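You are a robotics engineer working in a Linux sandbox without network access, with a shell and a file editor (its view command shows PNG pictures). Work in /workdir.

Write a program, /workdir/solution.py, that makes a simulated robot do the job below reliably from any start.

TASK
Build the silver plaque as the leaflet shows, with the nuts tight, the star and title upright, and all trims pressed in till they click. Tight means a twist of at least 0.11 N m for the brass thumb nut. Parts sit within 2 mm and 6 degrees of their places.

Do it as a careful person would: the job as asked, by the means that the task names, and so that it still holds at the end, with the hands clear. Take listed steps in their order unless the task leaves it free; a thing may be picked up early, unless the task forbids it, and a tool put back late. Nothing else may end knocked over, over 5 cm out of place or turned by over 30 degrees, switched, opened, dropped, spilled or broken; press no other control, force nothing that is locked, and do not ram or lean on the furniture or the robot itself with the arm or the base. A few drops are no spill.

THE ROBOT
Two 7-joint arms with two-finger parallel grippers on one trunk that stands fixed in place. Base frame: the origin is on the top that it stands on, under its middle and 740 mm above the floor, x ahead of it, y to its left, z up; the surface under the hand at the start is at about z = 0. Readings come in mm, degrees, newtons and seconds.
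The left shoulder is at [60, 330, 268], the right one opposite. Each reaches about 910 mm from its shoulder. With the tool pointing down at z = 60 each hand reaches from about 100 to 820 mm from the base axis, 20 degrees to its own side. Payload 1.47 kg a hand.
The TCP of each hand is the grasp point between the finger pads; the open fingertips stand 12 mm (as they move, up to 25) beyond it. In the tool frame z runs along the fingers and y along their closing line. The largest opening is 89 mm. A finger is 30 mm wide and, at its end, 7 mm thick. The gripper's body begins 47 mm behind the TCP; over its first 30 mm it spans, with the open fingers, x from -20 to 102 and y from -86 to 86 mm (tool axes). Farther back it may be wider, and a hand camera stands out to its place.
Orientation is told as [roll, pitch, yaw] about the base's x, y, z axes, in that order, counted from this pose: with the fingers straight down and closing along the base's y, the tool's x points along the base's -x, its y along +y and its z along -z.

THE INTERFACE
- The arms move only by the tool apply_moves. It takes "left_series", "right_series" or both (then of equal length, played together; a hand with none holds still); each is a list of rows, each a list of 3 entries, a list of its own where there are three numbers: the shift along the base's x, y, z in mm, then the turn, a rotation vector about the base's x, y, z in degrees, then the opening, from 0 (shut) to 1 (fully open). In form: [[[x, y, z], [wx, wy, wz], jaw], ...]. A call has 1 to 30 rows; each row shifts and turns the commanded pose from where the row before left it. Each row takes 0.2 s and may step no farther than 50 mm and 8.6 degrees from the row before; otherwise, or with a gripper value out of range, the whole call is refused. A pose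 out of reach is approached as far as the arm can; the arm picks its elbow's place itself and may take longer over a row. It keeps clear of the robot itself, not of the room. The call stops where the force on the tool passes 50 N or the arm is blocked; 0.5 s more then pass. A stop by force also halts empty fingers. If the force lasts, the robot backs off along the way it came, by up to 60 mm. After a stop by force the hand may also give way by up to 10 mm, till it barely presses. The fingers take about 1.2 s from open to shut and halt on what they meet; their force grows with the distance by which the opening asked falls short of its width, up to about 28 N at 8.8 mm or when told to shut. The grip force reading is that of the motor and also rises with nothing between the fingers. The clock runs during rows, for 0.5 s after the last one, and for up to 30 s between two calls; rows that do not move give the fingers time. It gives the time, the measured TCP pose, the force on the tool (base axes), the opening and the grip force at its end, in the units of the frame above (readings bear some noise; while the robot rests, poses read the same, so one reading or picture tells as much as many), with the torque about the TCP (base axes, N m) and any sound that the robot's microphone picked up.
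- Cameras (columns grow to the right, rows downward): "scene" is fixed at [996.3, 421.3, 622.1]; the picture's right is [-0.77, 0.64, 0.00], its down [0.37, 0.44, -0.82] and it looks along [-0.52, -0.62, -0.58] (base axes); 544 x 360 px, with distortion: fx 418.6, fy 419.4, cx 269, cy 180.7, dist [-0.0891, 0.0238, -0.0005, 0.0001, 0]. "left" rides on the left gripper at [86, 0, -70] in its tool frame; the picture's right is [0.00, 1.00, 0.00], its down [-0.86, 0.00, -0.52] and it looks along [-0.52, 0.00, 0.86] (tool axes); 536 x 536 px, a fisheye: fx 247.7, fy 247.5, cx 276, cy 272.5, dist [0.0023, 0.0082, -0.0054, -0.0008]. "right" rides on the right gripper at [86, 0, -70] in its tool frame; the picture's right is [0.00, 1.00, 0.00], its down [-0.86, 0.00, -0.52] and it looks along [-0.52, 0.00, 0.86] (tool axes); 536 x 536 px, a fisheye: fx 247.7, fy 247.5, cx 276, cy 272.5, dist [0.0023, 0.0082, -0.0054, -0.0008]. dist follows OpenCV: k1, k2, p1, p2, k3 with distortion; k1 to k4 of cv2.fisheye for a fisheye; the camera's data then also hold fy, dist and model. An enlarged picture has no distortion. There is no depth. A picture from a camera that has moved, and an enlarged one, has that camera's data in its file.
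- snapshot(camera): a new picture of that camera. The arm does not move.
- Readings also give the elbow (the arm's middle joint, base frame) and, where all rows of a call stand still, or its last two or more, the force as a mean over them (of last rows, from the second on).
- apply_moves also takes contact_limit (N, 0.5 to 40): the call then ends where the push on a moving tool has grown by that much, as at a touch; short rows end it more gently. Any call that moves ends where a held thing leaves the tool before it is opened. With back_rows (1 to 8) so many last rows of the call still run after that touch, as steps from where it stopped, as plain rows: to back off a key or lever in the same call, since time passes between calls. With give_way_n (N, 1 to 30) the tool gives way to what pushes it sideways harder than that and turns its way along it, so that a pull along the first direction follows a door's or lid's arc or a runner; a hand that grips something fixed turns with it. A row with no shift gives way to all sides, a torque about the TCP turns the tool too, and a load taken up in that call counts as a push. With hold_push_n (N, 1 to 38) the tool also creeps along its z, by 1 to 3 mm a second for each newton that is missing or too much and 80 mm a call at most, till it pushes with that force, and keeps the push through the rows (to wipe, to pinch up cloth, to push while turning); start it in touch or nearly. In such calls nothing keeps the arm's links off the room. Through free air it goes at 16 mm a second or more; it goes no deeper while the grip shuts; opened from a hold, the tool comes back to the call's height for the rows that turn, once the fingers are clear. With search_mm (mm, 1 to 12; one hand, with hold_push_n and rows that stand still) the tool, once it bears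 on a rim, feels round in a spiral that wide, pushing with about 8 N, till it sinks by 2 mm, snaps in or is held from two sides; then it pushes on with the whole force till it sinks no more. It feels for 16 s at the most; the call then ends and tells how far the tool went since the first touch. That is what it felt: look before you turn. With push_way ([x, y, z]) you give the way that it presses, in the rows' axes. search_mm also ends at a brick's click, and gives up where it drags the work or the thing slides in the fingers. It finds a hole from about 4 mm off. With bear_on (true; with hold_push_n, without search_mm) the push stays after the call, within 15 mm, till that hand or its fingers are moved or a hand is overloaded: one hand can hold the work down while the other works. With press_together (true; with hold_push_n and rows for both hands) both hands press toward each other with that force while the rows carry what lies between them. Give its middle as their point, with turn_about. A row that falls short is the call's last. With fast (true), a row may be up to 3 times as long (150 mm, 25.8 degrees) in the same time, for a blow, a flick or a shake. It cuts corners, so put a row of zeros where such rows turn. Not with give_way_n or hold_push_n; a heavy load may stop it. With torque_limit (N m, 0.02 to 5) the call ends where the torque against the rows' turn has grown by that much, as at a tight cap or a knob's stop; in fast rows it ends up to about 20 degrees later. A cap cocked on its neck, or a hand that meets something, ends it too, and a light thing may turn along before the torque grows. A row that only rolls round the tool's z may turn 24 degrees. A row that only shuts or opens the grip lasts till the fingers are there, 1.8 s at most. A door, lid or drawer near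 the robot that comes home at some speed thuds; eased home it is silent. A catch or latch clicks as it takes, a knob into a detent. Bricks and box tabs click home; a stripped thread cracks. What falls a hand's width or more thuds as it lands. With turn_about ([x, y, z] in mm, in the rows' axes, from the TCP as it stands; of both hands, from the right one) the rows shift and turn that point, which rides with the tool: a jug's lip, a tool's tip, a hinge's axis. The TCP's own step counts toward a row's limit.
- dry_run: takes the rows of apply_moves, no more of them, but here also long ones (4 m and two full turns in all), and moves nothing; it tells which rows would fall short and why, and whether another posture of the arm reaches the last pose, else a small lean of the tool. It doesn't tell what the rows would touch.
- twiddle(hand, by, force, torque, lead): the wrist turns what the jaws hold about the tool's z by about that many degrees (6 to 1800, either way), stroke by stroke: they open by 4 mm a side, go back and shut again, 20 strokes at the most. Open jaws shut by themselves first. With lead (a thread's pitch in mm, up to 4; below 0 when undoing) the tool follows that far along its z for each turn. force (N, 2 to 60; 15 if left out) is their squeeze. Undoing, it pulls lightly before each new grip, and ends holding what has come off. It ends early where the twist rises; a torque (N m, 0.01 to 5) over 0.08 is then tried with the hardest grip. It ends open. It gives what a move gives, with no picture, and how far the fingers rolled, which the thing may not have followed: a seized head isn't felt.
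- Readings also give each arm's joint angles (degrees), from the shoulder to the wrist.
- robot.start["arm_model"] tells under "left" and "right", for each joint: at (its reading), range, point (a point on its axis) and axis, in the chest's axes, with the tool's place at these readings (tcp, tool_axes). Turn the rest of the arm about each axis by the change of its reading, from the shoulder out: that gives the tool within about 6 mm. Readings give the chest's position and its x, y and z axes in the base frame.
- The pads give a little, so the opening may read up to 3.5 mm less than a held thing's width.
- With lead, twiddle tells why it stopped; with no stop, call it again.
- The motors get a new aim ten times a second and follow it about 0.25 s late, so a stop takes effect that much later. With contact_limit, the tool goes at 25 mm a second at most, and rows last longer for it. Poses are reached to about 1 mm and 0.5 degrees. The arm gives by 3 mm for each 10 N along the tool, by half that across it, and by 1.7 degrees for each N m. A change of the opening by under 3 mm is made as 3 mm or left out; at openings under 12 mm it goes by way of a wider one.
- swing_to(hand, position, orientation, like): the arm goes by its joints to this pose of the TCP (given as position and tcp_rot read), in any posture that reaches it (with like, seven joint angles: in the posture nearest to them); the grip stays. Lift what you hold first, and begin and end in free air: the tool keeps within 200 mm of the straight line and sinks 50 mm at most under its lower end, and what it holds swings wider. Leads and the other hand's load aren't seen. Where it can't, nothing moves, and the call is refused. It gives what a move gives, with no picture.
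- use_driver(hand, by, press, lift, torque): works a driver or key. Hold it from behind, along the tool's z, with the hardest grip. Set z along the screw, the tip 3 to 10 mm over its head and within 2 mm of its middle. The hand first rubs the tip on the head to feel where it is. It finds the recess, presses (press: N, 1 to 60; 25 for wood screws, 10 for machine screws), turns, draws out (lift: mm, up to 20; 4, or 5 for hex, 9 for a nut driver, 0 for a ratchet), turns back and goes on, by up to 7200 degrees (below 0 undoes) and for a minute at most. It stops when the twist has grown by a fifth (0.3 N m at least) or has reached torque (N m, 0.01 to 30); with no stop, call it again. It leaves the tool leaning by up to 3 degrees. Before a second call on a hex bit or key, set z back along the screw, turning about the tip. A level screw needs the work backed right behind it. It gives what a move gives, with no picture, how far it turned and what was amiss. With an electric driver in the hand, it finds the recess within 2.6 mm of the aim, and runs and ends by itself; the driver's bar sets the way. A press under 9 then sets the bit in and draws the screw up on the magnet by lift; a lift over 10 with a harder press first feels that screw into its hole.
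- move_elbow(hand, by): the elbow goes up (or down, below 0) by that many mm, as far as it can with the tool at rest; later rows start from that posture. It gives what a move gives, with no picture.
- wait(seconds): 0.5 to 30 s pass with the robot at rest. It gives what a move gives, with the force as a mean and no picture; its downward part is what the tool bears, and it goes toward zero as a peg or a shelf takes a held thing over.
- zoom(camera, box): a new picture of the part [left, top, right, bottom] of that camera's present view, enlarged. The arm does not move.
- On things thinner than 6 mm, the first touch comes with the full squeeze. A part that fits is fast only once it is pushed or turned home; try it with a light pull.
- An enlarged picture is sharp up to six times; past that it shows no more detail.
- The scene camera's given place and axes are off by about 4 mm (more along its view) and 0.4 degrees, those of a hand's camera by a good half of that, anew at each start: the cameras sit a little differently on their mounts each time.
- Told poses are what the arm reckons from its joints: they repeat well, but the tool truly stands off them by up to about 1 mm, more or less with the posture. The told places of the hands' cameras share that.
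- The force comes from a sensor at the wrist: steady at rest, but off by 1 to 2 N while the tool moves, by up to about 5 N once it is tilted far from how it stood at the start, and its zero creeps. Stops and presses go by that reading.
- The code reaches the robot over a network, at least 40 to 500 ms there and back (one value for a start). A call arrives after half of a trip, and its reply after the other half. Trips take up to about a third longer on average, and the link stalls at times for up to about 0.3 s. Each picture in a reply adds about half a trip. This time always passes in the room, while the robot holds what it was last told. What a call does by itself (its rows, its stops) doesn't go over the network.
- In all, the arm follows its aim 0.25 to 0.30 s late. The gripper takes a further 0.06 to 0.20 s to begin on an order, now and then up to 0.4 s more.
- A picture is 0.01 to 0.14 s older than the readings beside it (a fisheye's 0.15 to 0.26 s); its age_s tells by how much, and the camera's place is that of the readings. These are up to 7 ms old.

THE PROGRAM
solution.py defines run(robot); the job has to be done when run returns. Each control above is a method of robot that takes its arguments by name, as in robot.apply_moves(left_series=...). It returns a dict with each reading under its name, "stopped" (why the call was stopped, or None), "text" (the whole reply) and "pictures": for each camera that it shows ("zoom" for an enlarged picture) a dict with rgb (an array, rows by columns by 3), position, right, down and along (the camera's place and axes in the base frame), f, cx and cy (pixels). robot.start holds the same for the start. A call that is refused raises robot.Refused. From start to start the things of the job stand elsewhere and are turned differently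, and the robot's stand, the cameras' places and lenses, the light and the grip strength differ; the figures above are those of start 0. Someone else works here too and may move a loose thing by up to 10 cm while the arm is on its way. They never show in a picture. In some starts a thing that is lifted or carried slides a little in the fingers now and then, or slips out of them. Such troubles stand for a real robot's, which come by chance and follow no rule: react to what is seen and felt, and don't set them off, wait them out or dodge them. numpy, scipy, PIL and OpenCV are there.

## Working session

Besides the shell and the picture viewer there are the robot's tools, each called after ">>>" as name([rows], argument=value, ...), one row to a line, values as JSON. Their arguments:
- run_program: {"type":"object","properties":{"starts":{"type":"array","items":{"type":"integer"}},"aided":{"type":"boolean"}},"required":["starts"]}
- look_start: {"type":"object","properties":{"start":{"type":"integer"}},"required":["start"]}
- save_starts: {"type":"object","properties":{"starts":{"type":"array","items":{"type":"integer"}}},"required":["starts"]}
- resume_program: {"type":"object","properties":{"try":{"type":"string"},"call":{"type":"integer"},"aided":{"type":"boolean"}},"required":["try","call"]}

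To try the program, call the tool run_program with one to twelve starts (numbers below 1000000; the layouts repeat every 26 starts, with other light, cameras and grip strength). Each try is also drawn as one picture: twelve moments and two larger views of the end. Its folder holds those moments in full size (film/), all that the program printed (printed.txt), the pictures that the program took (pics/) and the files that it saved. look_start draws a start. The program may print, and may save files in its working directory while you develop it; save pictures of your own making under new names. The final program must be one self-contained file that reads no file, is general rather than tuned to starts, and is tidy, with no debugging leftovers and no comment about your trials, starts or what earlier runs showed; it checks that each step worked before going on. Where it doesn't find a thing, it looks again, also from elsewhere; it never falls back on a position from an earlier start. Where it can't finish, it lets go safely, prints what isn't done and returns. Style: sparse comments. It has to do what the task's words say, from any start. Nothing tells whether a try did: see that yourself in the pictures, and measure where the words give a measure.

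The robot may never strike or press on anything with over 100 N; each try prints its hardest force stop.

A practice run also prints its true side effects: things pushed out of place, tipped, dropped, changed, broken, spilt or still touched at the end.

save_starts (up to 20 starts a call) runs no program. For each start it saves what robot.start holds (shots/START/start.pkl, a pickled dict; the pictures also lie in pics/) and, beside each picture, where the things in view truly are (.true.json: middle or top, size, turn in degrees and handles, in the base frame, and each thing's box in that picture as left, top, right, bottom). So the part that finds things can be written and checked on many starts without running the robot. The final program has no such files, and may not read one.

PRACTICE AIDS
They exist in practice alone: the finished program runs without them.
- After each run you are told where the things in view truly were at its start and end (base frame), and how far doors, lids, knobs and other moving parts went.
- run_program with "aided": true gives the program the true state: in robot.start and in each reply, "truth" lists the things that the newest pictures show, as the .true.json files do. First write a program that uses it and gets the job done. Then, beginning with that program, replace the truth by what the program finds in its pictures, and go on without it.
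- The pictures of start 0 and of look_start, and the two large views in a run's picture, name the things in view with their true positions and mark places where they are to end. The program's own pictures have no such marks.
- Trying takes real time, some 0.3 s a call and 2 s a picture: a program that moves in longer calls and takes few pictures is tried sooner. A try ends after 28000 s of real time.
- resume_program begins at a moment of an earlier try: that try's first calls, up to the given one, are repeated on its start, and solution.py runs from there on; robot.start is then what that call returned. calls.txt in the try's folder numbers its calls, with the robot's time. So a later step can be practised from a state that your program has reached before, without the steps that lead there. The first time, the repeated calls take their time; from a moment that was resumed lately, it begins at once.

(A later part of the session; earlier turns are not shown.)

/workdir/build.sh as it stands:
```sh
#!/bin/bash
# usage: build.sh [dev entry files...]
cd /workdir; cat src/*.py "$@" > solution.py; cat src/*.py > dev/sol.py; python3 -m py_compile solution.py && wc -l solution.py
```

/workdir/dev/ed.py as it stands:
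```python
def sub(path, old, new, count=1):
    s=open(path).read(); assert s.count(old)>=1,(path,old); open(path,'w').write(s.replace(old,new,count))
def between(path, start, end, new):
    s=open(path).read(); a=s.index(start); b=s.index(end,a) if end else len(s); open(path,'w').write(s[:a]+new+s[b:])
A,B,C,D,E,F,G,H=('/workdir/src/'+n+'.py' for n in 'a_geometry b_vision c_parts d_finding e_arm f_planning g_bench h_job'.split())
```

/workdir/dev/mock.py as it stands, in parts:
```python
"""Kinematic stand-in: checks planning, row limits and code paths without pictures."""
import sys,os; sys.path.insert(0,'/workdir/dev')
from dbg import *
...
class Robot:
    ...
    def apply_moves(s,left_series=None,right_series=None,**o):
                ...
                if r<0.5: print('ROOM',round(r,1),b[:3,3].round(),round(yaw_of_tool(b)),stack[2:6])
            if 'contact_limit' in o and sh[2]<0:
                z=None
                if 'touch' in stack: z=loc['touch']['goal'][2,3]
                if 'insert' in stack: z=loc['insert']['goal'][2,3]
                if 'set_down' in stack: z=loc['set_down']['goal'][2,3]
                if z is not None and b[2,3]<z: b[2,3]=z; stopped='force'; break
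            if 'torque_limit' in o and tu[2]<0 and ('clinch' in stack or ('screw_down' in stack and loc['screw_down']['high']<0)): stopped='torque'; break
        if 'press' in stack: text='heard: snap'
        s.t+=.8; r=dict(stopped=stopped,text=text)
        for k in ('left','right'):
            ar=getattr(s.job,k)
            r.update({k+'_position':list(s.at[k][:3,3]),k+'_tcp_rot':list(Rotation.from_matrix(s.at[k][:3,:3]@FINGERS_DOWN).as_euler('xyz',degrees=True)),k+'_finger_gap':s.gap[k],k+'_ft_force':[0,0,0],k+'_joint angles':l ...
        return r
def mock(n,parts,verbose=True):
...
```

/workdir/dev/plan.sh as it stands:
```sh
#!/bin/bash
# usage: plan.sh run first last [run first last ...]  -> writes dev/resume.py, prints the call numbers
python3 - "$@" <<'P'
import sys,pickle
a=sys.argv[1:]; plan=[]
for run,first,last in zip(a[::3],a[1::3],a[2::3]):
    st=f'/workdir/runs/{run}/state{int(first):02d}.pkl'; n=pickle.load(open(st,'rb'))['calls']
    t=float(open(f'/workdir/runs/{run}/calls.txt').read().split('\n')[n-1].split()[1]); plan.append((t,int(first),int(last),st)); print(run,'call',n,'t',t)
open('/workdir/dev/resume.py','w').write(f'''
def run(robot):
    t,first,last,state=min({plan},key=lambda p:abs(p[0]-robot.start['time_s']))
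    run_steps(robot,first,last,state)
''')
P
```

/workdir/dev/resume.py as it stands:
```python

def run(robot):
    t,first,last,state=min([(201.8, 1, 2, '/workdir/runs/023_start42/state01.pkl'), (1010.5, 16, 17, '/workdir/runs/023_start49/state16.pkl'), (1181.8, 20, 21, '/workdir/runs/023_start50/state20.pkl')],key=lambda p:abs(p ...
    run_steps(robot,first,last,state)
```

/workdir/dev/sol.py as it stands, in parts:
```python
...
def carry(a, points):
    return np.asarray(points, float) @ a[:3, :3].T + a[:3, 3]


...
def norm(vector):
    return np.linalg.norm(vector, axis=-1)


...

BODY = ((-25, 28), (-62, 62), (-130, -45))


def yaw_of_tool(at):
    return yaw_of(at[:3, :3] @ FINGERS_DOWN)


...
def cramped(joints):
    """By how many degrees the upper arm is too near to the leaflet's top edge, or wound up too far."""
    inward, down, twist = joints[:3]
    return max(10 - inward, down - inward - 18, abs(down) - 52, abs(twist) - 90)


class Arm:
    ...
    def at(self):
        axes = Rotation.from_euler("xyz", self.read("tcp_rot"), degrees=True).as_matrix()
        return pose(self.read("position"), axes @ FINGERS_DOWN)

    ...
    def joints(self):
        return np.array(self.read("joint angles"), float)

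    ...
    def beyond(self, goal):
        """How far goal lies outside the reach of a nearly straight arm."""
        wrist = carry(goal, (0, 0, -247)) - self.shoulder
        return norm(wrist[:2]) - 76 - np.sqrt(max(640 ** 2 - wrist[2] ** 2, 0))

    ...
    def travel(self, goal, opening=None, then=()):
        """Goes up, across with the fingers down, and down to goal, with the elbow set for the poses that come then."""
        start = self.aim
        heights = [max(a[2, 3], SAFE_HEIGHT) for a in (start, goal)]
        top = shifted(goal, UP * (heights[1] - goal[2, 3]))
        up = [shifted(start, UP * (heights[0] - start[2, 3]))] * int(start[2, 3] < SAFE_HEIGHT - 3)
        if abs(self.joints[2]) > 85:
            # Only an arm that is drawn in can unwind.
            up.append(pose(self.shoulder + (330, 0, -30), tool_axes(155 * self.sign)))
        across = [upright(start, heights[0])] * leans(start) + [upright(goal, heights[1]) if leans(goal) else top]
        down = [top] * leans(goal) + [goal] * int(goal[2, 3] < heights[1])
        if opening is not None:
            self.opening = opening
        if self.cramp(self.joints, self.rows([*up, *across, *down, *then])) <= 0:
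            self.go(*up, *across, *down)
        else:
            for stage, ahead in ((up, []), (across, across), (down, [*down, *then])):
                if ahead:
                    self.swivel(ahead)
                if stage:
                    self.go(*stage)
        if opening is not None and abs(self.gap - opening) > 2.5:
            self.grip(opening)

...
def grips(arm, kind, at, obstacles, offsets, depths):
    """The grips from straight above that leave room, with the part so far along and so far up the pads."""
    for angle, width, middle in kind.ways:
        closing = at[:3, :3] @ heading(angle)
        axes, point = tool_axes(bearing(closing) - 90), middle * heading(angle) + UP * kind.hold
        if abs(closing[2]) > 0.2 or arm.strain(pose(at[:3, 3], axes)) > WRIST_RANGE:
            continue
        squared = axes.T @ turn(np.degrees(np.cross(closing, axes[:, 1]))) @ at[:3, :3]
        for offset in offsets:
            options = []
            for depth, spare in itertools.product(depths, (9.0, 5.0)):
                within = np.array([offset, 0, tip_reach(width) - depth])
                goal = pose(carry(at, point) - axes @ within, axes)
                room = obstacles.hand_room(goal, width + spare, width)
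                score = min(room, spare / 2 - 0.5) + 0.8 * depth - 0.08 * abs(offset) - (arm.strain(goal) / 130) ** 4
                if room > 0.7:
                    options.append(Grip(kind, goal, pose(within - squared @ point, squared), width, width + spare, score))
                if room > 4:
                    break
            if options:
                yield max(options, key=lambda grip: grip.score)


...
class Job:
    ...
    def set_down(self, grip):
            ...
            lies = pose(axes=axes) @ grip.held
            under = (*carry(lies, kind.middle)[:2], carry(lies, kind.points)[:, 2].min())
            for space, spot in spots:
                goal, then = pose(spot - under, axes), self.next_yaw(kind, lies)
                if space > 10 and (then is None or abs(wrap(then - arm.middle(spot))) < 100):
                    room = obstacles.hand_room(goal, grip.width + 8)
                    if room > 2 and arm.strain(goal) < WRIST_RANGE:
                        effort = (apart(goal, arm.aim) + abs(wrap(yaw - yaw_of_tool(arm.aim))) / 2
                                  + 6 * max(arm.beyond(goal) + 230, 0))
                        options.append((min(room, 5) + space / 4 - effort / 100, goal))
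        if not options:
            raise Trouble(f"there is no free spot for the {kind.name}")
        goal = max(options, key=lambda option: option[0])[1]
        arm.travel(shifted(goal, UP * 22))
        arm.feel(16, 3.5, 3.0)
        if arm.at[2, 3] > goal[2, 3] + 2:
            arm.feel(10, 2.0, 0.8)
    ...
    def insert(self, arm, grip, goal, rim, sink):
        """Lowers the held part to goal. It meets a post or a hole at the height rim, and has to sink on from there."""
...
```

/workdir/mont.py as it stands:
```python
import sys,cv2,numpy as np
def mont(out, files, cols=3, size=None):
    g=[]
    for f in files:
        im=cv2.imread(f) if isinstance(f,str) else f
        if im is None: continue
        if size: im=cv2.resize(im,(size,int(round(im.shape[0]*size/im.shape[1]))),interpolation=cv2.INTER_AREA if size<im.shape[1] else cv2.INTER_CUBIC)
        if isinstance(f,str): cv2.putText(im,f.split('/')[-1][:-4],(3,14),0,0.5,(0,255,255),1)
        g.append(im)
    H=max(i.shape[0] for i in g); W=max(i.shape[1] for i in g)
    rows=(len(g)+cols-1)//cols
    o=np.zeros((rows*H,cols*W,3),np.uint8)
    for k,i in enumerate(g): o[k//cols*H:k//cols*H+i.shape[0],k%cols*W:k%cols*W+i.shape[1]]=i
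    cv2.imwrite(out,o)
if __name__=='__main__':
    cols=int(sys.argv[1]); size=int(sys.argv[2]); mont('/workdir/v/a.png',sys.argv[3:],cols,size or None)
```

```bash
cd /workdir && python3 - <<'E'
import sys; sys.path.insert(0,'/workdir/dev')
from ed import *
sub(F,"if abs(closing[2]) > 0.2 or","if abs(closing[2]) > (0.36 if kind.period else 0.2) or")
sub('/workdir/dev/mock.py',"        if 'press' in stack: text","        if os.environ.get('Q')==h[0]: print(stack[1:6],len(rows),s.at[h][:3,3].round(),round(yaw_of_tool(s.at[h])),s.q[h].round())\n        if 'press' in stack: text")
E
./build.sh; Q=r timeout 25 python3 -u dev/mock.py 5 2>&1 | head -24 | cut -c1-170
```

```text
1923 solution.py
['ask', 'call', 'play', 'go', 'travel'] 12 [ 470. -386.  270.] -90 [ 55. -23. -55. 122. -19.  73. -82.]
['ask', 'call', 'play', 'go', 'travel'] 6 [ 450. -600.  270.] -90 [  60.  -21.  -84.  110.  -22.   74. -108.]
['ask', 'call', 'play', 'go', 'travel'] 7 [ 391. -391.  135.] -90 [ 41. -28. -52. 150. -28.  51. -79.]
['ask', 'call', 'play', 'go', 'travel'] 6 [ 429. -305.   71.] -90 [ 61.  -4. -57. 149.  -6.  33. -82.]
['ask', 'call', 'play', 'go', 'take'] 3 [ 429. -305.   46.] -90 [ 62.   4. -57. 150.   8.  28. -92.]
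['ask', 'call', 'play', 'feel', 'take'] 4 [ 429. -305.   36.] -90 [ 61.   8. -55. 150.  14.  27. -96.]
['ask', 'call', 'play', 'grip', 'take'] 1 [ 429. -305.   36.] -90 [ 61.   8. -55. 150.  14.  27. -96.]
['ask', 'call', 'play', 'feel', 'rise'] 4 [ 429. -305.   50.] -90 [ 63.   3. -58. 150.   5.  29. -90.]
['ask', 'call', 'play', 'go', 'travel'] 8 [ 405. -128.  135.] -90 [ 76.  -8. -46. 140.  -8.  46. -54.]
['ask', 'call', 'play', 'go', 'travel'] 3 [443. -41. 124.] -88 [ 81.  13. -45. 123.  13.  48. -64.]
['ask', 'call', 'play', 'go', 'insert'] 7 [443. -41.  87.] -88 [ 79.  18. -43. 125.  18.  43. -68.]
['ask', 'call', 'play', 'feel', 'insert'] 8 [443. -41.  78.] -88 [ 78.  20. -42. 125.  19.  42. -69.]
['ask', 'call', 'play', 'feel', 'insert'] 19 [443. -41.  42.] -88 [ 75.  25. -38. 125.  25.  37. -73.]
['ask', 'call', 'play', 'grip', 'release'] 1 [443. -41.  42.] -88 [ 75.  25. -38. 125.  25.  38. -73.]
['ask', 'call', 'play', 'feel', 'rise'] 4 [443. -41.  56.] -88 [ 76.  23. -40. 125.  23.  39. -71.]
['ask', 'call', 'play', 'go', 'travel'] 7 [427. -41.  95.] -88 [ 82.  15. -44. 127.  15.  43. -65.]
['ask', 'call', 'play', 'feel', 'touch'] 28 [427. -41.  49.] -88 [ 78.  22. -40. 128.  23.  37. -70.]
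['ask', 'call', 'play', 'feel', 'rise'] 4 [427. -41.  63.] -88 [ 79.  19. -41. 128.  20.  39. -69.]
['ask', 'call', 'play', 'go', 'travel'] 10 [ 549. -277.  135.] -90 [ 58.  18. -54. 120.  18.  51. -97.]
['ask', 'call', 'play', 'go', 'travel'] 14 [ 549. -191.   72.] -180 [ 70.  36. -59. 117.  41.  51. -12.]
['ask', 'call', 'play', 'go', 'take'] 3 [ 549. -191.   47.] -180 [ 68.  39. -56. 117.  44.  49. -14.]
['ask', 'call', 'play', 'feel', 'take'] 4 [ 549. -191.   37.] -180 [ 67.  40. -55. 117.  45.  48. -14.]
['ask', 'call', 'play', 'grip', 'take'] 1 [ 549. -191.   37.] -180 [ 67.  40. -55. 117.  45.  48. -14.]
['ask', 'call', 'play', 'feel', 'rise'] 4 [ 549. -191.   51.] -180 [ 69.  38. -57. 117.  43.  49. -13.]
```

```bash
cd /workdir && Q=r timeout 30 python3 -u dev/mock.py 5 2>&1 | sed -n '25,200p' | awk '{print}' | grep -v "feel\|grip'" | cut -c1-170 | sed -n '1,60p' | grep -B7 -A6 -m1 -- "-11[0-9]\. 1"
```

```text
(no output)
```

```bash
cd /workdir && Q=r timeout 50 python3 -u dev/mock.py 5 > /tmp/o.txt 2>&1; grep -v "feel\|grip'" /tmp/o.txt | sed 's/.ask., .call., //' | sed -n '17,70p' | cut -c1-150
```

```text
['play', 'go', 'travel'] 3 [386. -43. 112.] -88 [ 95.   6. -54. 134.   7.  43. -55.]
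['swing_to', 'swivel', 'travel'] 1 [386. -43. 112.] -88 [ 80.   4. -38. 134.   4.  43. -53.]
['play', 'go', 'travel'] 12 [ 549. -505.  135.] -90 [  32.   26.  -57.  112.   27.   56. -128.]
['play', 'go', 'travel'] 5 [ 584. -419.   70.] -90 [  35.   34.  -49.  112.   34.   49. -123.]
['play', 'go', 'take'] 3 [ 584. -419.   45.] -90 [  33.   37.  -46.  112.   37.   47. -124.]
['play', 'go', 'travel'] 12 [ 405. -128.  135.] -90 [ 88. -10. -58. 139. -12.  47. -50.]
['play', 'go', 'travel'] 3 [440. -41. 123.] -88 [ 94.  18. -59. 123.  20.  49. -69.]
['play', 'go', 'insert'] 7 [440. -41.  86.] -88 [ 90.  23. -54. 125.  26.  45. -74.]
['play', 'go', 'travel'] 7 [427. -41.  95.] -88 [ 94.  19. -57. 127.  23.  45. -71.]
['play', 'go', 'travel'] 8 [ 391. -277.  135.] -90 [ 71. -36. -61. 150. -38.  57. -51.]
['play', 'go', 'travel'] 6 [ 427. -191.   70.] -90 [ 121.  -11. -101.  144.  -19.   36.  -55.]
['play', 'go', 'take'] 3 [ 427. -191.   45.] -90 [ 133.  -16. -115.  144.  -27.   33.  -49.]
['play', 'go', 'travel'] 12 [ 390. -330.  238.] -155 [ 46. -37. -38. 141. -23.  71.  -4.]
['play', 'go', 'travel'] 9 [ 405. -128.  135.] -90 [ 82.  -9. -51. 140.  -9.  46. -52.]
['play', 'go', 'travel'] 3 [441. -41. 124.] -88 [ 86.  15. -51. 123.  15.  48. -66.]
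['play', 'go', 'insert'] 7 [441. -41.  86.] -88 [ 83.  20. -48. 125.  21.  44. -70.]
['play', 'go', 'travel'] 6 [427. -41.  95.] -88 [ 87.  16. -50. 127.  18.  43. -67.]
['play', 'go', 'travel'] 11 [ 549. -391.  135.] -90 [  50.   21.  -61.  119.   23.   53. -114.]
['play', 'go', 'travel'] 6 [ 587. -305.   71.] -90 [  48.   34.  -49.  113.   34.   49. -110.]
['play', 'go', 'take'] 3 [ 587. -305.   46.] -90 [  46.   36.  -47.  113.   36.   47. -112.]
['play', 'go', 'travel'] 10 [ 405. -128.  135.] -90 [ 95. -12. -64. 139. -15.  47. -48.]
['play', 'go', 'travel'] 3 [443. -41. 124.] -88 [ 99.  22. -65. 122.  26.  51. -74.]
['play', 'go', 'insert'] 7 [443. -41.  87.] -88 [ 94.  26. -60. 124.  32.  47. -77.]
['play', 'go', 'travel'] 6 [427. -41.  95.] -88 [ 99.  23. -63. 126.  29.  46. -74.]
['play', 'go', 'travel'] 2 [427. -41. 112.] -88 [102.  21. -66. 126.  26.  48. -72.]
['swing_to', 'swivel', 'travel'] 1 [427. -41. 112.] -88 [ 91.  15. -54. 127.  16.  46. -66.]
['swing_to', 'swivel', 'travel'] 1 [427. -41. 112.] -88 [ 77.  11. -40. 127.  10.  45. -61.]
['swing_to', 'swivel', 'travel'] 1 [427. -41. 112.] -88 [ 63.  10. -25. 127.   6.  45. -58.]
['play', 'go', 'travel'] 11 [ 391. -505.  135.] -90 [ 34. -21. -61. 144. -24.  49. -99.]
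['play', 'go', 'travel'] 6 [ 431. -419.   72.] -90 [  52.   -0.  -65.  147.   -1.   34. -103.]
['play', 'go', 'take'] 3 [ 431. -419.   47.] -90 [  50.    9.  -62.  147.   16.   30. -115.]
['play', 'go', 'travel'] 11 [ 405. -128.  135.] -90 [ 71.  -7. -40. 140.  -7.  46. -55.]
['play', 'go', 'travel'] 4 [445. -41. 125.] -88 [ 74.  12. -38. 123.  10.  48. -63.]
['play', 'go', 'insert'] 7 [445. -41.  88.] -88 [ 73.  17. -36. 124.  15.  43. -66.]
['play', 'go', 'travel'] 6 [427. -41.  95.] -88 [ 75.  13. -38. 128.  12.  42. -63.]
['play', 'go', 'travel'] 16 [ 450. -600.  270.] -90 [  61.  -26.  -83.  109.  -27.   76. -104.]
layout 5 robot s 898 calls 429 cpu 39 swings 11 {('l', 'take'): (0, [94, -31, -90]), ('r', 'take'): (28, [136, -18, -118]), ('r', 'bring'): (5, [115, 
```

```bash
cd /workdir && python3 - <<'E'
import sys; sys.path.insert(0,'/workdir/dev')
from ed import *
sub(E,"abs(twist) - 90)","abs(twist) - 75)")
sub(E,"if abs(self.joints[2]) > 85:","if abs(self.joints[2]) > 90:")
E
./build.sh; export OMP_NUM_THREADS=1 OPENBLAS_NUM_THREADS=1; (python3 dev/mock.py 9 12 17 > /tmp/m1.txt 2>&1 &  python3 dev/mock.py 2 23 5 > /tmp/m2.txt 2>&1; wait); cat /tmp/m1.txt /tmp/m2.txt | cut -c1-400; dev/plan.sh 023_start42 1 2; ./build.sh dev/trace.py dev/resume.py
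```

```text
1923 solution.py
layout 9 robot s 935 calls 451 cpu 51 swings 13 {('r', 'park'): (9, [60, -22, -84])}
layout 12 robot s 869 calls 411 cpu 46 swings 10 {('r', 'park'): (4, [46, -3, -79]), ('l', 'bring'): (3, [105, -20, -78])}
layout 17 robot s 871 calls 398 cpu 43 swings 6 {('r', 'take'): (1, [46, 53, -66]), ('r', 'park'): (4, [45, -3, -79])}
layout 2 robot s 902 calls 428 cpu 41 swings 7 {('r', 'find_parts'): (20, [102, -19, -95]), ('l', 'take'): (5, [105, -3, -80])}
layout 23 robot s 884 calls 434 cpu 35 swings 15 {('r', 'find_parts'): (9, [106, -49, -84]), ('l', 'take'): (0, [15, 33, -10])}
layout 5 robot s 899 calls 434 cpu 35 swings 14 {('l', 'take'): (15, [94, -31, -90]), ('r', 'bring'): (5, [101, -21, -80]), ('r', 'park'): (9, [52, -6, -84]), ('l', 'start_nut'): (1, [9, 22, 33]), ('l', 'touch'): (1, [9, 21, 33])}
023_start42 call 120 t 201.8
2008 solution.py
```

>>> resume_program(try="023_start42", call=120)

```text
start 42: the program ran to its end; ended at 411 s after 101 calls; force stops 0; side effects: none; picture: runs/028_start42/film.png
truly, at the start (base frame, mm): plaque back middle [429.0, 61.0, 31.0], turned 96.0 degrees; brown window card middle [391.0, -205.0, 17.0], turned 90.0 degrees; black window card middle [549.0, -319.0, 17.0], turned 90.0 degrees; blue window card middle [391.0, -91.0, 17.0], turned 90.0 degrees; red window card middle [549.0, -205.0, 17.0], turned 90.0 degrees; silver window card middle [391.0, -319.0, 17.0], turned 90.0 degrees; mirror tile middle [549.0, -91.0, 16.0], turned 90.0 degrees; black collar middle [551.0, 166.0, 4.0], turned -94.0 degrees; black collar middle [572.0, 129.0, 4.0], turned 51.0 degrees; black collar middle [610.0, 237.0, 8.0], turned 100.0 degrees; black collar middle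 [581.0, 284.0, 10.0], turned -14.0 degrees; brass thumb nut middle [374.0, 223.0, 14.0], turned 149.0 degrees; brass thumb nut middle [418.0, 216.0, 14.0], turned 135.0 degrees; brass thumb nut middle [375.0, 293.0, 14.0], turned 101.0 degrees; brass thumb nut middle [576.0, 408.0, 9.0], turned 4.0 degrees; blue gem stud middle [476.0, 195.0, 14.0], turned 28.0 degrees
truly, at the end (base frame, mm): plaque back middle [429.0, 61.0, 31.0], turned 96.0 degrees; brown window card middle [391.0, -205.0, 17.0], turned 90.0 degrees; black window card middle [549.0, -319.0, 17.0], turned 90.0 degrees; blue window card middle [391.0, -91.0, 17.0], turned 90.0 degrees; red window card middle [549.0, -205.0, 17.0], turned 90.0 degrees; silver window card middle [391.0, -319.0, 17.0], turned 90.0 degrees; mirror tile middle [549.0, -91.0, 16.0], turned 90.0 degrees; black collar middle [551.0, 166.0, 4.0], turned -94.0 degrees; black collar middle [572.0, 129.0, 4.0], turned 51.0 degrees; black collar middle [564.0, 235.0, 10.0], turned 97.0 degrees; black collar middle [581.0, 284.0, 10.0], turned -14.0 degrees; brass thumb nut middle [375.0, 293.0, 14.0], turned 101.0 degrees; brass thumb nut middle [562.0, 357.0, 14.0], turned -123.0 degrees; red gem stud middle [536.0, 268.0, 14.0], turned -155.0 degrees; gold title plate middle [406.0, 361.0, 12.0], turned 29.0 degrees; gold star middle [521.0, 385.0, 11.0], turned 31.0 degrees
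left: [] calls 221 real 373
```

```bash
cd /workdir && grep -c leant runs/028_start42/log.txt; grep "swivel\|leant\|TROUBLE\|<set_down\|LOCATE" runs/028_start42/log.txt | grep -v "feel\|grip<" | sed 's/F \[.*Tz [^ ]* //' | cut -c1-200 | head -30; cat src/b_vision.py | sed -n '1,135p'
```

```text
0
#124 206s l swivel<travel<confirm 0 [576.4, 406.7, 111.4] [0.2, 0.0, 69.9] gap 36.0 0.0 q [23, 22, -34, 114, 16, 50, -129] 
#134 226s l go<travel<set_down 3 [575.3, 417.8, 112.9] [-0.1, -0.2, -86.8] gap 17.2 21.0 q [49, 40, -69, 111, 44, 61, 54] 
#135 231s l go<travel<set_down 20 [555.6, 366.2, 111.9] [-0.4, 0.0, 124.2] gap 17.2 20.2 q [39, 19, -45, 120, 18, 48, -73] 
#136 232s l swivel<travel<set_down 0 [556.0, 366.4, 112.3] [-0.4, 0.0, 124.2] gap 17.2 20.4 q [47, 22, -54, 120, 24, 49, -77] 
#137 233s l swivel<travel<set_down 0 [556.4, 366.2, 112.1] [-0.1, -0.1, 124.3] gap 17.2 20.6 q [56, 30, -65, 118, 34, 54, -84] 
#138 236s l go<travel<set_down 12 [556.7, 366.0, 56.2] [0.2, 64.9, 124.1] gap 17.2 20.9 q [11, 36, -40, 127, 97, 84, -152] 
#148 255s l swivel<travel<look_from 0 [564.9, 353.5, 112.0] [-0.2, 0.0, 160.0] gap 36.0 0.0 q [49, 25, -55, 117, 27, 51, -41] 
#149 256s l swivel<travel<look_from 0 [565.0, 353.6, 112.1] [0.0, -0.1, 160.0] gap 36.0 0.0 q [38, 20, -43, 118, 18, 49, -36] 
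   LOCATE nut [562.19 357.59   6.11] tilt 0 yaw 0.0 q 0.80 from [564.49 353.83  16.92]
#159 280s l go<travel<set_down 20 [497.2, 297.7, 54.7] [0.1, 65.3, 124.1] gap 14.0 18.4 q [27, 29, -48, 143, 104, 82, -158] 
   LOCATE red gem [502.51 294.49  13.17] tilt 88 yaw -52.5 q 0.77 from [505.58 285.83  13.11]
#177 318s l go<travel<set_down 15 [515.6, 293.6, 56.4] [-0.2, 42.5, 123.8] gap 14.0 20.3 q [34, 17, -42, 139, 89, 47, -138] 
   LOCATE red gem [518.77 289.92  10.28] tilt 40 yaw -54.9 q 0.84 from [520.99 285.76  14.85]
#194 354s l go<travel<set_down 14 [529.9, 277.3, 58.8] [0.2, 40.0, 123.9] gap 14.0 19.6 q [32, 17, -36, 137, 87, 42, -132] 
   LOCATE red gem [535.51 268.93  10.25] tilt 0 yaw 0.0 q 0.82 from [535.23 268.86  15.55]
#211 391s l go<travel<set_down 13 [557.5, 237.2, 57.4] [0.0, 18.3, 165.2] gap 14.8 20.8 q [42, 18, -28, 134, 38, 13, -34] 
   LOCATE collar [563.88 235.63   5.9 ] tilt 0 yaw 0.0 q 0.82 from [564.86 235.11  12.53]


class Mount:
    """How far a camera sits off its told place, in the camera's own frame."""

    def __init__(self):
        self.fix = np.eye(4)
        self.white = np.ones(3, np.float32)
        self.known = False


class View:
    def __init__(self, picture, mount):
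        self.rgb = np.asarray(picture["rgb"], np.float32)
        self.lens = {key: picture.get(key) for key in ("f", "fy", "cx", "cy", "dist", "model")}
        axes = np.column_stack([picture[key] for key in ("right", "down", "along")])
        self.told = pose(picture["position"], Rotation.from_matrix(axes).as_matrix())
        self.mount = mount
        self.hidden = self.tool = None
        self.blurs = {}

    @property
    def pose(self):
        return self.told @ self.mount.fix

    @property
    def place(self):
        return self.pose[:3, 3]

    def riding(self):
        """The same view, with the tool's frame in place of the base's."""
        out = copy.copy(self)
        out.told = CAMERA
        return out

    def project(self, points, camera=None):
        return through_lens(self.lens, carry(inverse(self.pose if camera is None else camera), points))

    def scale(self, points):
        """Pixels per mm at these points."""
        seen = carry(inverse(self.pose), points)
        depth = norm(seen) if self.lens["model"] == "fisheye" else seen[..., 2]
        return self.lens["f"] / np.maximum(depth, 1.0)

    def sample(self, pixels, image=None):
        grid = pixels.astype(np.float32).reshape(len(pixels), -1, 2)
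        image = self.rgb if image is None else image
        out = cv2.remap(image, grid[..., 0], grid[..., 1], cv2.INTER_LINEAR, borderMode=cv2.BORDER_REPLICATE)
        return out.reshape(pixels.shape[:-1] + image.shape[2:])

    def blurred(self, radius):
        radius = max(0.7, round(2 * radius) / 2)
        if radius not in self.blurs:
            self.blurs[radius] = cv2.GaussianBlur(self.rgb, (0, 0), radius)
        return self.blurs[radius]

    def hide(self, boxes):
        """Marks what lies behind these convex bodies as not seen."""
        if self.hidden is None:
            self.hidden = np.zeros(self.rgb.shape[:2], np.uint8)
        for corners in boxes:
            points = np.concatenate([(corners + k * (corners[:, None] - corners)).reshape(-1, 3) for k in (0.25, 0.5)])
            ahead = carry(inverse(self.pose), points)[:, 2] > 8
            if ahead.any():
                rim = cv2.convexHull(self.project(points[ahead]).clip(-1e4, 1e4).round().astype(np.int32))
                cv2.fillConvexPoly(self.hidden, rim, 255)

    def shows(self, pixels, margin=2):
        rows, columns = self.rgb.shape[:2]
        inside = (pixels >= margin).all(-1) & (pixels <= (columns - 1 - margin, rows - 1 - margin)).all(-1)
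        if self.hidden is not None:
            inside &= self.sample(pixels, self.hidden) == 0
        return inside


def through_lens(lens, seen):
    f, k = np.array([lens["f"], lens["fy"] or lens["f"]]), lens["dist"]
    centre = np.array([lens["cx"], lens["cy"]])
    if lens["model"] == "fisheye":
        radius = np.maximum(norm(seen[..., :2]), 1e-9)
        angle = np.arctan2(radius, seen[..., 2])
        bent = angle * np.polyval([k[3], k[2], k[1], k[0], 1], angle ** 2)
        return centre + f * seen[..., :2] * (bent / radius)[..., None]
    plane = seen[..., :2] / np.maximum(seen[..., 2:], 1e-3)
    if k is not None:
        plane = plane * np.polyval([k[4], k[1], k[0], 1], np.minimum((plane ** 2).sum(-1), 1.5))[..., None]
    return centre + f * plane


def zoom_box(lens, seen):
    """The box of a fisheye's picture whose undistorted enlargement takes in these points."""
    plane = np.clip(seen[:, :2] / np.maximum(seen[:, 2:], 1), (-1.0, -1.75), (1.0, 0.25))
    half = max(np.ptp(plane, axis=0).max() / 2, 0.19)
    centre = np.clip((plane.min(0) + plane.max(0)) / 2, (half - 1, half - 1.75), 1 - half)
    corners = through_lens(lens, box(*(centre[:, None] + (-half, half)), [1])).reshape(2, 2, 2)
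    sides = corners[0, :, 0].max(), corners[:, 0, 1].max(), corners[1, :, 0].min(), corners[:, 1, 1].min()
    return [int(np.clip(round(side), 0, 535)) for side in sides]


def along_loop(corners, spacing, margin=0.0):
    """Points and unit tangents spread evenly round a closed polygon."""
    sides = np.roll(corners, -1, 0) - corners
    lengths = norm(sides)
    ends = np.cumsum(lengths)
    count = max(8, int(ends[-1] / spacing))
    run = (np.arange(count) + 0.5) * ends[-1] / count
    side = np.searchsorted(ends, run)
    left = ends[side] - run
    tangents = sides[side] / lengths[side, None]
    points = corners[side] + tangents * (lengths[side] - left)[:, None]
    keep = np.minimum(left, lengths[side] - left) >= np.minimum(margin, 0.3 * lengths[side])
    return points[keep], tangents[keep]


class Face:
    """A flat top face, given by loops that have the face on their left."""

    def __init__(self, loops, spacing=2.0):
        found = [along_loop(np.asarray(loop, float), spacing, 1.0) for loop in loops]
        self.points, self.tangents = (np.concatenate(part) for part in zip(*found))

    def contour(self, eye):
        return self.points, self.tangents


class Solid:
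    """A union of convex pieces, each given by points, with level loops that show from above or from below."""

    def __init__(self, pieces, above=(), below=(), spacing=0.8):
        self.pieces, self.spacing = [np.asarray(piece, float) for piece in pieces], spacing
        self.points = np.concatenate(self.pieces)
        self.rims = [(side, along_loop(loop[::side], spacing)) for side, loops in ((1, above), (-1, below))
                     for loop in loops]

    def contour(self, eye):
```

```bash
cd /workdir && python3 - <<'E'
import sys; sys.path.insert(0,'/workdir/dev')
from ed import *
sub(H,"""                                  + 6 * max(arm.beyond(goal) + 230, 0))""","""                                  + 5 * max(norm(carry(goal, WRIST)[:2] - (380, 280)) - 150, 0))""")
sub(E,"wrist = carry(goal, (0, 0, -247)) - self.shoulder","wrist = carry(goal, WRIST) - self.shoulder")
sub(E,"BODY = ((-25, 28), (-62, 62), (-130, -45))","BODY = ((-25, 28), (-62, 62), (-130, -45))\nWRIST = (0, 0, -247)")
E
./build.sh; sed -n '135,262p' src/b_vision.py; awk '/==== step 8/,0' runs/023_start40/log.txt | grep "pic \|TROUBLE\|LOCSHEET" | head -24 | cut -c1-140; cat dev/fv.py
```

```text
1924 solution.py
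    def contour(self, eye):
        sight = self.points.mean(0) - eye
        sight /= norm(sight)
        right = np.cross(sight, np.eye(3)[np.argmin(abs(sight))])
        right /= norm(right)
        axes = np.column_stack([right, np.cross(right, sight), sight])

        def plane(points):
            seen = (points - eye) @ axes
            return (100 * seen[:, :2] / seen[:, 2:]).astype(np.float32)

        loops = [piece[cv2.convexHull(plane(piece), returnPoints=False)[:, 0]] for piece in self.pieces]
        hulls = [plane(loop) for loop in loops]
        found = [rim for side, rim in self.rims if side * (eye[2] - rim[0][0, 2]) > 0.25 * norm(eye)]
        for loop in loops:
            points, tangents = along_loop(loop, self.spacing)
            keep, seen = np.ones(len(points), bool), plane(points)
            for other, hull in zip(loops, hulls):
                if other is not loop:
                    side, to = np.roll(hull, -1, 0) - hull, seen[:, None] - hull
                    keep &= (side[:, 0] * to[..., 1] - side[:, 1] * to[..., 0] < -0.05 * norm(side)).any(1)
            found.append((points[keep], tangents[keep]))
        return tuple(np.concatenate(part) for part in zip(*found))


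def first_edge(profile, steps):
    """Favours the first change of colour on the way out of a matt face."""
    change = norm(np.gradient(profile, axis=1))
    strayed = np.maximum.accumulate(norm(profile - profile[:, :2].mean(1, keepdims=True)), 1)
    before = np.pad(strayed, ((0, 0), (5, 0)))[:, :-5]
    return change, change * np.exp(-(before / 45) ** 2)


def any_edge(profile, steps):
    """Favours the nearest clear edge, however strong the others are."""
    change = norm(np.gradient(profile, axis=1)) * 150 / (profile.mean(-1) + 40)
    return change, np.minimum(change, 6 + change / 8)


class Edges:
    """The edges that one view shows near a shape's contour."""

    def __init__(self, view, shape, at, reach, judge):
        self.view = view
        points, tangents = shape.contour(carry(inverse(at), view.place))
        pixels = view.project(carry(at, points))
        along = view.project(carry(at, points + 0.1 * tangents)) - pixels
        along /= np.maximum(norm(along), 1e-9)[:, None]
        outward = along[:, ::-1] * (-1, 1)
        scale = view.scale(carry(at, points))
        span = max(reach * np.median(scale), 4.0)
        steps = np.linspace(-span, span, 2 * min(int(span / 0.7), 20) + 1)
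        lines = pixels[:, None] + steps[:, None] * outward[:, None]
        width = min(0.25 * shape_spacing(points) * np.median(scale), 3.0)
        blurred = view.blurred(0.6 * (steps[1] - steps[0]))
        profile = sum(view.sample(lines + k * width * along[:, None], blurred) for k in (-1, 0, 1)) / 3
        change, liking = judge(profile, steps)
        peak = (change[:, 1:-1] >= change[:, :-2]) & (change[:, 1:-1] >= change[:, 2:])
        liking = liking[:, 1:-1] * peak * np.exp(-0.7 * (steps[1:-1] / span) ** 2)
        best, rows = liking.argmax(1) + 1, np.arange(len(points))
        low, top, high = (change[rows, best + k] for k in (-1, 0, 1))
        offset = steps[best] + (steps[1] - steps[0]) * 0.5 * (high - low) / np.maximum(2 * top - low - high, 1e-6)
        offset = np.clip(offset, -span, span)
        keep = view.shows(lines[:, [0, -1]]).all(1)
        self.share_shown = keep.mean()
        self.points, self.outward, self.scale = points[keep], outward[keep], scale[keep]
        self.found = (pixels + offset[:, None] * outward)[keep]
        self.weight = np.clip(liking.max(1) / 6, 0, 1)[keep]

    def miss(self, at, fix=None):
        camera = None if fix is None else self.view.told @ fix
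        return ((self.view.project(carry(at, self.points), camera) - self.found) * self.outward).sum(1) / self.scale


def shape_spacing(points):
    return np.median(norm(np.diff(points, axis=0)))


def nudged(a, step, middle=np.zeros(3)):
    axes = turn(step[3:]) @ a[:3, :3]
    return pose(carry(a, middle) + step[:3] - axes @ middle, axes)


def descend(misses, weight, step, loose, width):
    """Robust least squares on a step that is held near zero by the spreads in loose."""
    loose, step = np.asarray(loose, float), step.copy()
    free = np.flatnonzero(loose)
    for _ in range(4):
        miss = misses(step)
        slope = np.column_stack([(misses(step + 0.01 * np.eye(len(step))[k]) - miss) / 0.01 for k in free])
        trust = weight / (1 + (miss / width) ** 2) ** 2 / 0.5 ** 2
        system = slope.T @ (slope * trust[:, None]) + np.diag(loose[free] ** -2)
        step[free] -= np.linalg.solve(system, slope.T @ (trust * miss) + step[free] / loose[free] ** 2)
    return step


def fit(views, shape, guess, loose, reaches, judge=first_edge):
    """The pose near guess that lays the shape on the views' edges, and the share of it that agrees."""
    step, middle = np.zeros(6), UP * shape.points[:, 2].mean()
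    for reach in reaches:
        edges = [Edges(view, shape, nudged(guess, step, middle), reach, judge) for view in views]
        weight = np.concatenate([e.weight for e in edges])

        def misses(trial):
            at = nudged(guess, trial, middle)
            return np.concatenate([e.miss(at) for e in edges])

        if len(weight) < 12:
            return guess, 0.0
        step = descend(misses, weight, step, loose, 0.5 * reach)
    return nudged(guess, step, middle), float(np.mean(weight * np.exp(-(misses(step) / 0.5) ** 2)))


def calibrate(views, shape, guess, loose, reaches, judge=first_edge):
    """Fits the shape and the camera's mount together; the views must differ by rolls of the wrist."""
    mount = views[0].mount
    step, first = np.zeros(12), mount.fix
    for reach in reaches:
        edges = [Edges(view, shape, nudged(guess, step[:6]), reach, judge) for view in views]
        weight = np.concatenate([e.weight for e in edges])

        def misses(trial):
            at, fix = nudged(guess, trial[:6]), nudged(first, trial[6:])
            return np.concatenate([e.miss(at, fix) for e in edges])

        step = descend(misses, weight, step, (*loose, 2, 2, 2, 0.3, 0.3, 0.3), 0.5 * reach)
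        mount.fix = nudged(first, step[6:])
    return nudged(guess, step[:6]), float(np.mean(weight * np.exp(-(misses(step) / 0.5) ** 2)))
   pic 118_look_from
   pic 119_look_from
!!!! TROUBLE the silver card has slipped out ['lay', 'drop_in', 'bring', 'travel', 'go', 'play']
   pic 120_overviews
   pic 121_look_from
   pic 122_look_from
   pic 123_look_from
   LOCSHEET silver card [530.84 169.21  -0.27] tilt 1 yaw -0.1 q 0.37 from [530.   172.31  14.  ] tilt 0 yaw 0.0
   pic 124_look_from
   pic 125_look_from
   pic 126_look_from
   LOCSHEET silver card [424.99 169.59   0.55] tilt 3 yaw 179.5 q 0.36 from [428.   168.31  14.  ] tilt 0 yaw -180.0
   pic 127_look_from
   pic 128_look_from
   pic 129_look_from
   pic 130_look_from
   LOCSHEET silver card [ 380.53 -380.69   -0.73] tilt 1 yaw 179.9 q 0.40 from [ 390.   -372.49   14.  ] tilt 0 yaw -180.0
   pic 131_look_from
   pic 132_look_from
   pic 133_look_from
   LOCSHEET silver card [ 561.73 -381.83   -5.46] tilt 5 yaw 0.8 q 0.33 from [ 558.   -376.49    0.  ] tilt 0 yaw 0.0
   pic 134_look_from
   pic 135_look_from
   pic 136_look_from
"""overlay logged fits: fv.py run picno [picno...]"""
import sys; sys.path.insert(0,'/workdir/dev')
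from dbg import *
def allpk(f):
    out=[]
    with open(f,'rb') as h:
        while True:
            try: out.append(pickle.load(h))
            except EOFError: return out
def pic(run,n): return glob.glob(f'/workdir/runs/{run}/{n:03d}_*.view')[0]
import json
def JV(path):
    d=json.load(open(path.replace('.png','.json'))); d['rgb']=cv2.imread(path)[...,::-1].copy(); d.setdefault('model',None); return View(d,Mount())
```

```bash
cd /workdir && R=runs/023_start40; python3 mont.py 3 536 $R/120_*.png $R/127_*.png $R/134_*.png; grep -n "fit_plaque" $R/log.txt | tail -2 | cut -c1-150; grep "#42[0-5] " $R/log.txt | cut -c1-200; cat dev/dbg.py | head -40; grep -h "LOCSHEET" runs/0[12]*/log.txt | awk '$NF!=""' | grep -v "q 0\.[0-4]" | cut -c1-120 | head -30
```

```text
653:   fit fit_plaque<see_plaque [435.51  14.17  -0.17] tilt 0 yaw -174.1 d [ 0.36  1.13 -0.17  0.    0.    0.78] q 0.75
654:   fit fit_plaque<see_plaque [435.51  14.17  -0.17] tilt 0 yaw -174.1 d [ 0.36  1.13 -0.17  0.    0.    0.78] q 0.75
#420 685s r go<travel<bring 4 [474.9, 14.5, 125.0] [0.2, -0.2, -84.8] F [-0.2, 0.1, -0.1] Tz -0.01 gap 48.3 0.0 j7 -63.2 E [149, -205, 523] ['stopped in row 4 (right hand): the held thing left the too
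#421 686s r grip<release<let_go 1 [474.6, 14.5, 124.9] [0.2, -0.1, -84.8] F [-0.3, -0.1, -0.3] Tz -0.01 gap 53.1 0.0 j7 -63.3 E [149, -205, 523]  
#422 688s r feel<rise<release 4 [474.6, 15.3, 139.0] [0.2, -0.1, -84.8] F [-0.2, 0.1, -0.2] Tz -0.01 gap 53.1 0.1 j7 -62.6 E [146, -210, 526]  
#423 689s r go<travel<let_go 2 [474.5, 15.4, 139.0] [0.2, -0.1, -84.8] F [-0.1, -0.2, -0.4] Tz -0.02 gap 53.1 0.4 j7 -62.6 E [146, -210, 526]  
#425 696s r go<travel<look_from 3 [530.3, 87.2, 135.8] [-0.3, 0.1, -90.0] F [0.0, -0.3, -0.2] Tz -0.02 gap 53.1 0.1 j7 -57.3 E [193, -156, 469]  
import sys; sys.path.insert(0,'/workdir'); sys.path.insert(0,'/workdir/dev')
from sol import *
import pickle, glob, json
from vis import load, loadj
from mont import mont
np.set_printoptions(precision=2, suppress=True, linewidth=160)
def V(path, mount): return View(load(path), mount)
def overlay(view, items, k=1, crop=None):
    im = cv2.resize(view.rgb[..., 2::-1].astype(np.uint8), None, fx=k, fy=k, interpolation=cv2.INTER_CUBIC)
    allp=[]
    for (shape, at), col in zip(items, [(0,255,255),(255,0,255),(0,0,255),(255,255,0)]*9):
        p, t = shape.contour(carry(inverse(at), view.place)); u = (view.project(carry(at, p)) + .5) * k - .5; allp.append(u)
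        for q in u:
            if abs(q).max()<1e4: cv2.circle(im, tuple(int(round(v*8)) for v in q), 5, col, -1, cv2.LINE_AA, 3)
    if crop:
        u=np.concatenate(allp); c=(u.min(0)+u.max(0))/2; r=(u.max(0)-u.min(0)).max()/2*crop
        im=cv2.getRectSubPix(im,(int(2*r),int(2*r)),tuple(map(float,c)))
    return im
def p6(a): return np.r_[a[:3,3], turn_of(a[:3,:3])]
def show(ims, cols=3, size=500): mont('/workdir/v/a.png', ims, cols, size)
def rect(hx,hy,c=0,cx=0,cy=0,z=0):
    p=[(hx,hy-c),(hx-c,hy),(-hx+c,hy),(-hx,hy-c),(-hx,-hy+c),(-hx+c,-hy),(hx-c,-hy),(hx,-hy+c)] if c else [(hx,hy),(-hx,hy),(-hx,-hy),(hx,-hy)]
    return np.array([(x+cx,y+cy,z) for x,y in p],float)
def rectify(view, at, x0,x1,y0,y1,z=0,res=0.1,grid=5):
    X,Y=np.meshgrid(np.arange(x0,x1,res),np.arange(y1,y0,-res))
    im=cv2.remap(view.rgb,*view.project(carry(at,np.stack([X,Y,X*0+z],-1))).astype(np.float32).transpose(2,0,1),cv2.INTER_CUBIC)
    im=np.clip(im,0,255).astype(np.uint8)[...,::-1].copy()
    if grid:
        for x in np.arange(np.ceil(x0/grid)*grid,x1,grid):
            for y in np.arange(np.ceil(y0/grid)*grid,y1,grid):
                cv2.circle(im,(int(round((x-x0)/res)),int(round((y1-y)/res))),2 if (x%(2*grid)==0 and y%(2*grid)==0) else 1,(0,255,255) if x or y else (0,0,255),-1)
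    return im
def LV(path, mount=None):
    d=pickle.load(open(path.replace('.png','').replace('.view','')+'.view','rb')); v=View.__new__(View)
    v.rgb=cv2.imread(path.replace('.png','').replace('.view','')+'.png')[...,::-1].astype(np.float32); v.lens=d['lens']; v.told=d['told']; v.tool=d['tool']
    v.hidden=None if d['hidden'] is None else cv2.imdecode(d['hidden'],0)
    if mount is None: mount=Mount(); mount.fix=d['fix']; mount.white=d.get('white',mount.white)
    v.mount=mount; v.blurs={}; return v
def rundir(i): return f'/workdir/runs/005_start{i}' if i<2 else f'/workdir/runs/006_start{i}' if i<14 else f'/workdir/runs/007_start{i}'

   LOCSHEET brown card [ 419.75 -168.58   20.36] tilt 0 yaw 177.7 q 0.92 from [ 418.   -171.13   14.  ] tilt 0 yaw 175.0
   LOCSHEET mirror tile [ 421.83 -182.9    25.43] tilt 1 yaw 77.2 q 0.86 from [ 426.   -185.82   15.  ] tilt 0 yaw 75.0
   LOCSHEET black card [ 438.75 -148.33   44.16] tilt 8 yaw 178.4 q 0.73 from [ 438.   -152.64   35.  ] tilt 0 yaw -180.
   LOCSHEET blue card [ 418.03 -199.98   26.69] tilt 26 yaw 175.9 q 0.90 from [ 418.   -192.74   14.  ] tilt 0 yaw 175.0
   LOCSHEET red card [ 400.18 -235.41   24.96] tilt 15 yaw 179.7 q 0.84 from [ 404.   -244.63    0.  ] tilt 0 yaw -180.0
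   LOCSHEET silver card [ 409.3  -205.12   31.45] tilt 34 yaw 172.7 q 0.75 from [ 410.   -204.62   35.  ] tilt 0 yaw 175
   LOCSHEET brown card [ 497.24 -470.57   17.  ] tilt 16 yaw 161.6 q 0.87 from [ 494.   -476.08    0.  ] tilt 0 yaw 165.
   LOCSHEET brown card [ 547.05 -401.63   19.25] tilt 0 yaw 43.3 q 0.90 from [ 546.  -400.1   14. ] tilt 0 yaw 45.0
   LOCSHEET brown card [ 547.96 -402.11   19.46] tilt 1 yaw 43.2 q 0.89 from [ 548.   -405.14   14.  ] tilt 0 yaw 45.0
   LOCSHEET brown card [ 547.98 -402.23   19.34] tilt 0 yaw 43.2 q 0.83 from [ 548.   -404.34   14.  ] tilt 0 yaw 45.0
   LOCSHEET brown card [ 548.45 -401.94   19.68] tilt 0 yaw 43.2 q 0.87 from [ 548.   -402.86   14.  ] tilt 0 yaw 45.0
   LOCSHEET brown card [ 548.16 -401.94   19.67] tilt 0 yaw 43.1 q 0.82 from [ 548.   -402.76   14.  ] tilt 0 yaw 45.0
   LOCSHEET brown card [ 505.43 -333.3    19.23] tilt 0 yaw 123.4 q 0.81 from [ 504.   -332.82   14.  ] tilt 0 yaw 125.0
   LOCSHEET brown card [ 506.33 -333.79   19.33] tilt 0 yaw 123.2 q 0.89 from [ 504.   -334.02   14.  ] tilt 0 yaw 125.0
   LOCSHEET brown card [ 506.86 -333.84   19.25] tilt 0 yaw 123.1 q 0.89 from [ 504. -334.   14.] tilt 0 yaw 125.0
   LOCSHEET brown card [ 508.16 -334.6    19.36] tilt 0 yaw 122.9 q 0.92 from [ 506.   -333.79   14.  ] tilt 0 yaw 125.0
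   LOCSHEET brown card [ 509.55 -335.65   19.36] tilt 0 yaw 122.8 q 0.87 from [ 508.   -335.37   14.  ] tilt 0 yaw 125.0
   LOCSHEET brown card [ 509.94 -335.1    19.46] tilt 0 yaw 122.5 q 0.92 from [ 508.   -334.48   14.  ] tilt 0 yaw 120.0
   LOCSHEET brown card [ 513.11 -119.41   20.18] tilt 1 yaw 0.1 q 0.81 from [ 514.   -121.08   14.  ] tilt 0 yaw 0.0
   LOCSHEET mirror tile [ 479.15 -112.22   15.46] tilt 17 yaw -4.8 q 0.73 from [ 480.   -119.75    1.  ] tilt 0 yaw 0.0
   LOCSHEET black card [482.8  -41.85  49.07] tilt 31 yaw 4.4 q 0.78 from [484.   -46.07  35.  ] tilt 0 yaw 5.0
   LOCSHEET blue card [ 446.99 -193.57   15.75] tilt 3 yaw -94.1 q 0.94 from [ 446.   -192.76   14.  ] tilt 0 yaw -95.0
   LOCSHEET red card [497.79 -86.47  29.3 ] tilt 34 yaw 9.0 q 0.90 from [500.   -94.68  14.  ] tilt 0 yaw 10.0
   LOCSHEET brown card [ 511.92 -323.37   19.71] tilt 0 yaw 104.9 q 0.89 from [ 510.   -321.81   14.  ] tilt 0 yaw 105.0
   LOCSHEET brown card [ 511.85 -324.04   19.38] tilt 0 yaw 104.8 q 0.94 from [ 510.   -322.12   14.  ] tilt 0 yaw 105.0
   LOCSHEET brown card [ 512.45 -324.95   19.52] tilt 0 yaw 104.4 q 0.96 from [ 510.   -323.93   14.  ] tilt 0 yaw 105.0
   LOCSHEET brown card [ 513.58 -325.95   19.5 ] tilt 0 yaw 104.0 q 0.91 from [ 512.   -326.03   14.  ] tilt 0 yaw 105.0
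   LOCSHEET brown card [ 513.64 -326.43   19.45] tilt 0 yaw 103.7 q 0.91 from [ 512.   -325.84   14.  ] tilt 0 yaw 105.0
   LOCSHEET brown card [ 514.13 -328.02   19.35] tilt 0 yaw 103.4 q 0.91 from [ 512.   -326.64   14.  ] tilt 0 yaw 105.0
   LOCSHEET brown card [ 516.   -418.36   19.25] tilt 0 yaw 98.2 q 0.80 from [ 514.   -417.03   14.  ] tilt 0 yaw 100.0
```

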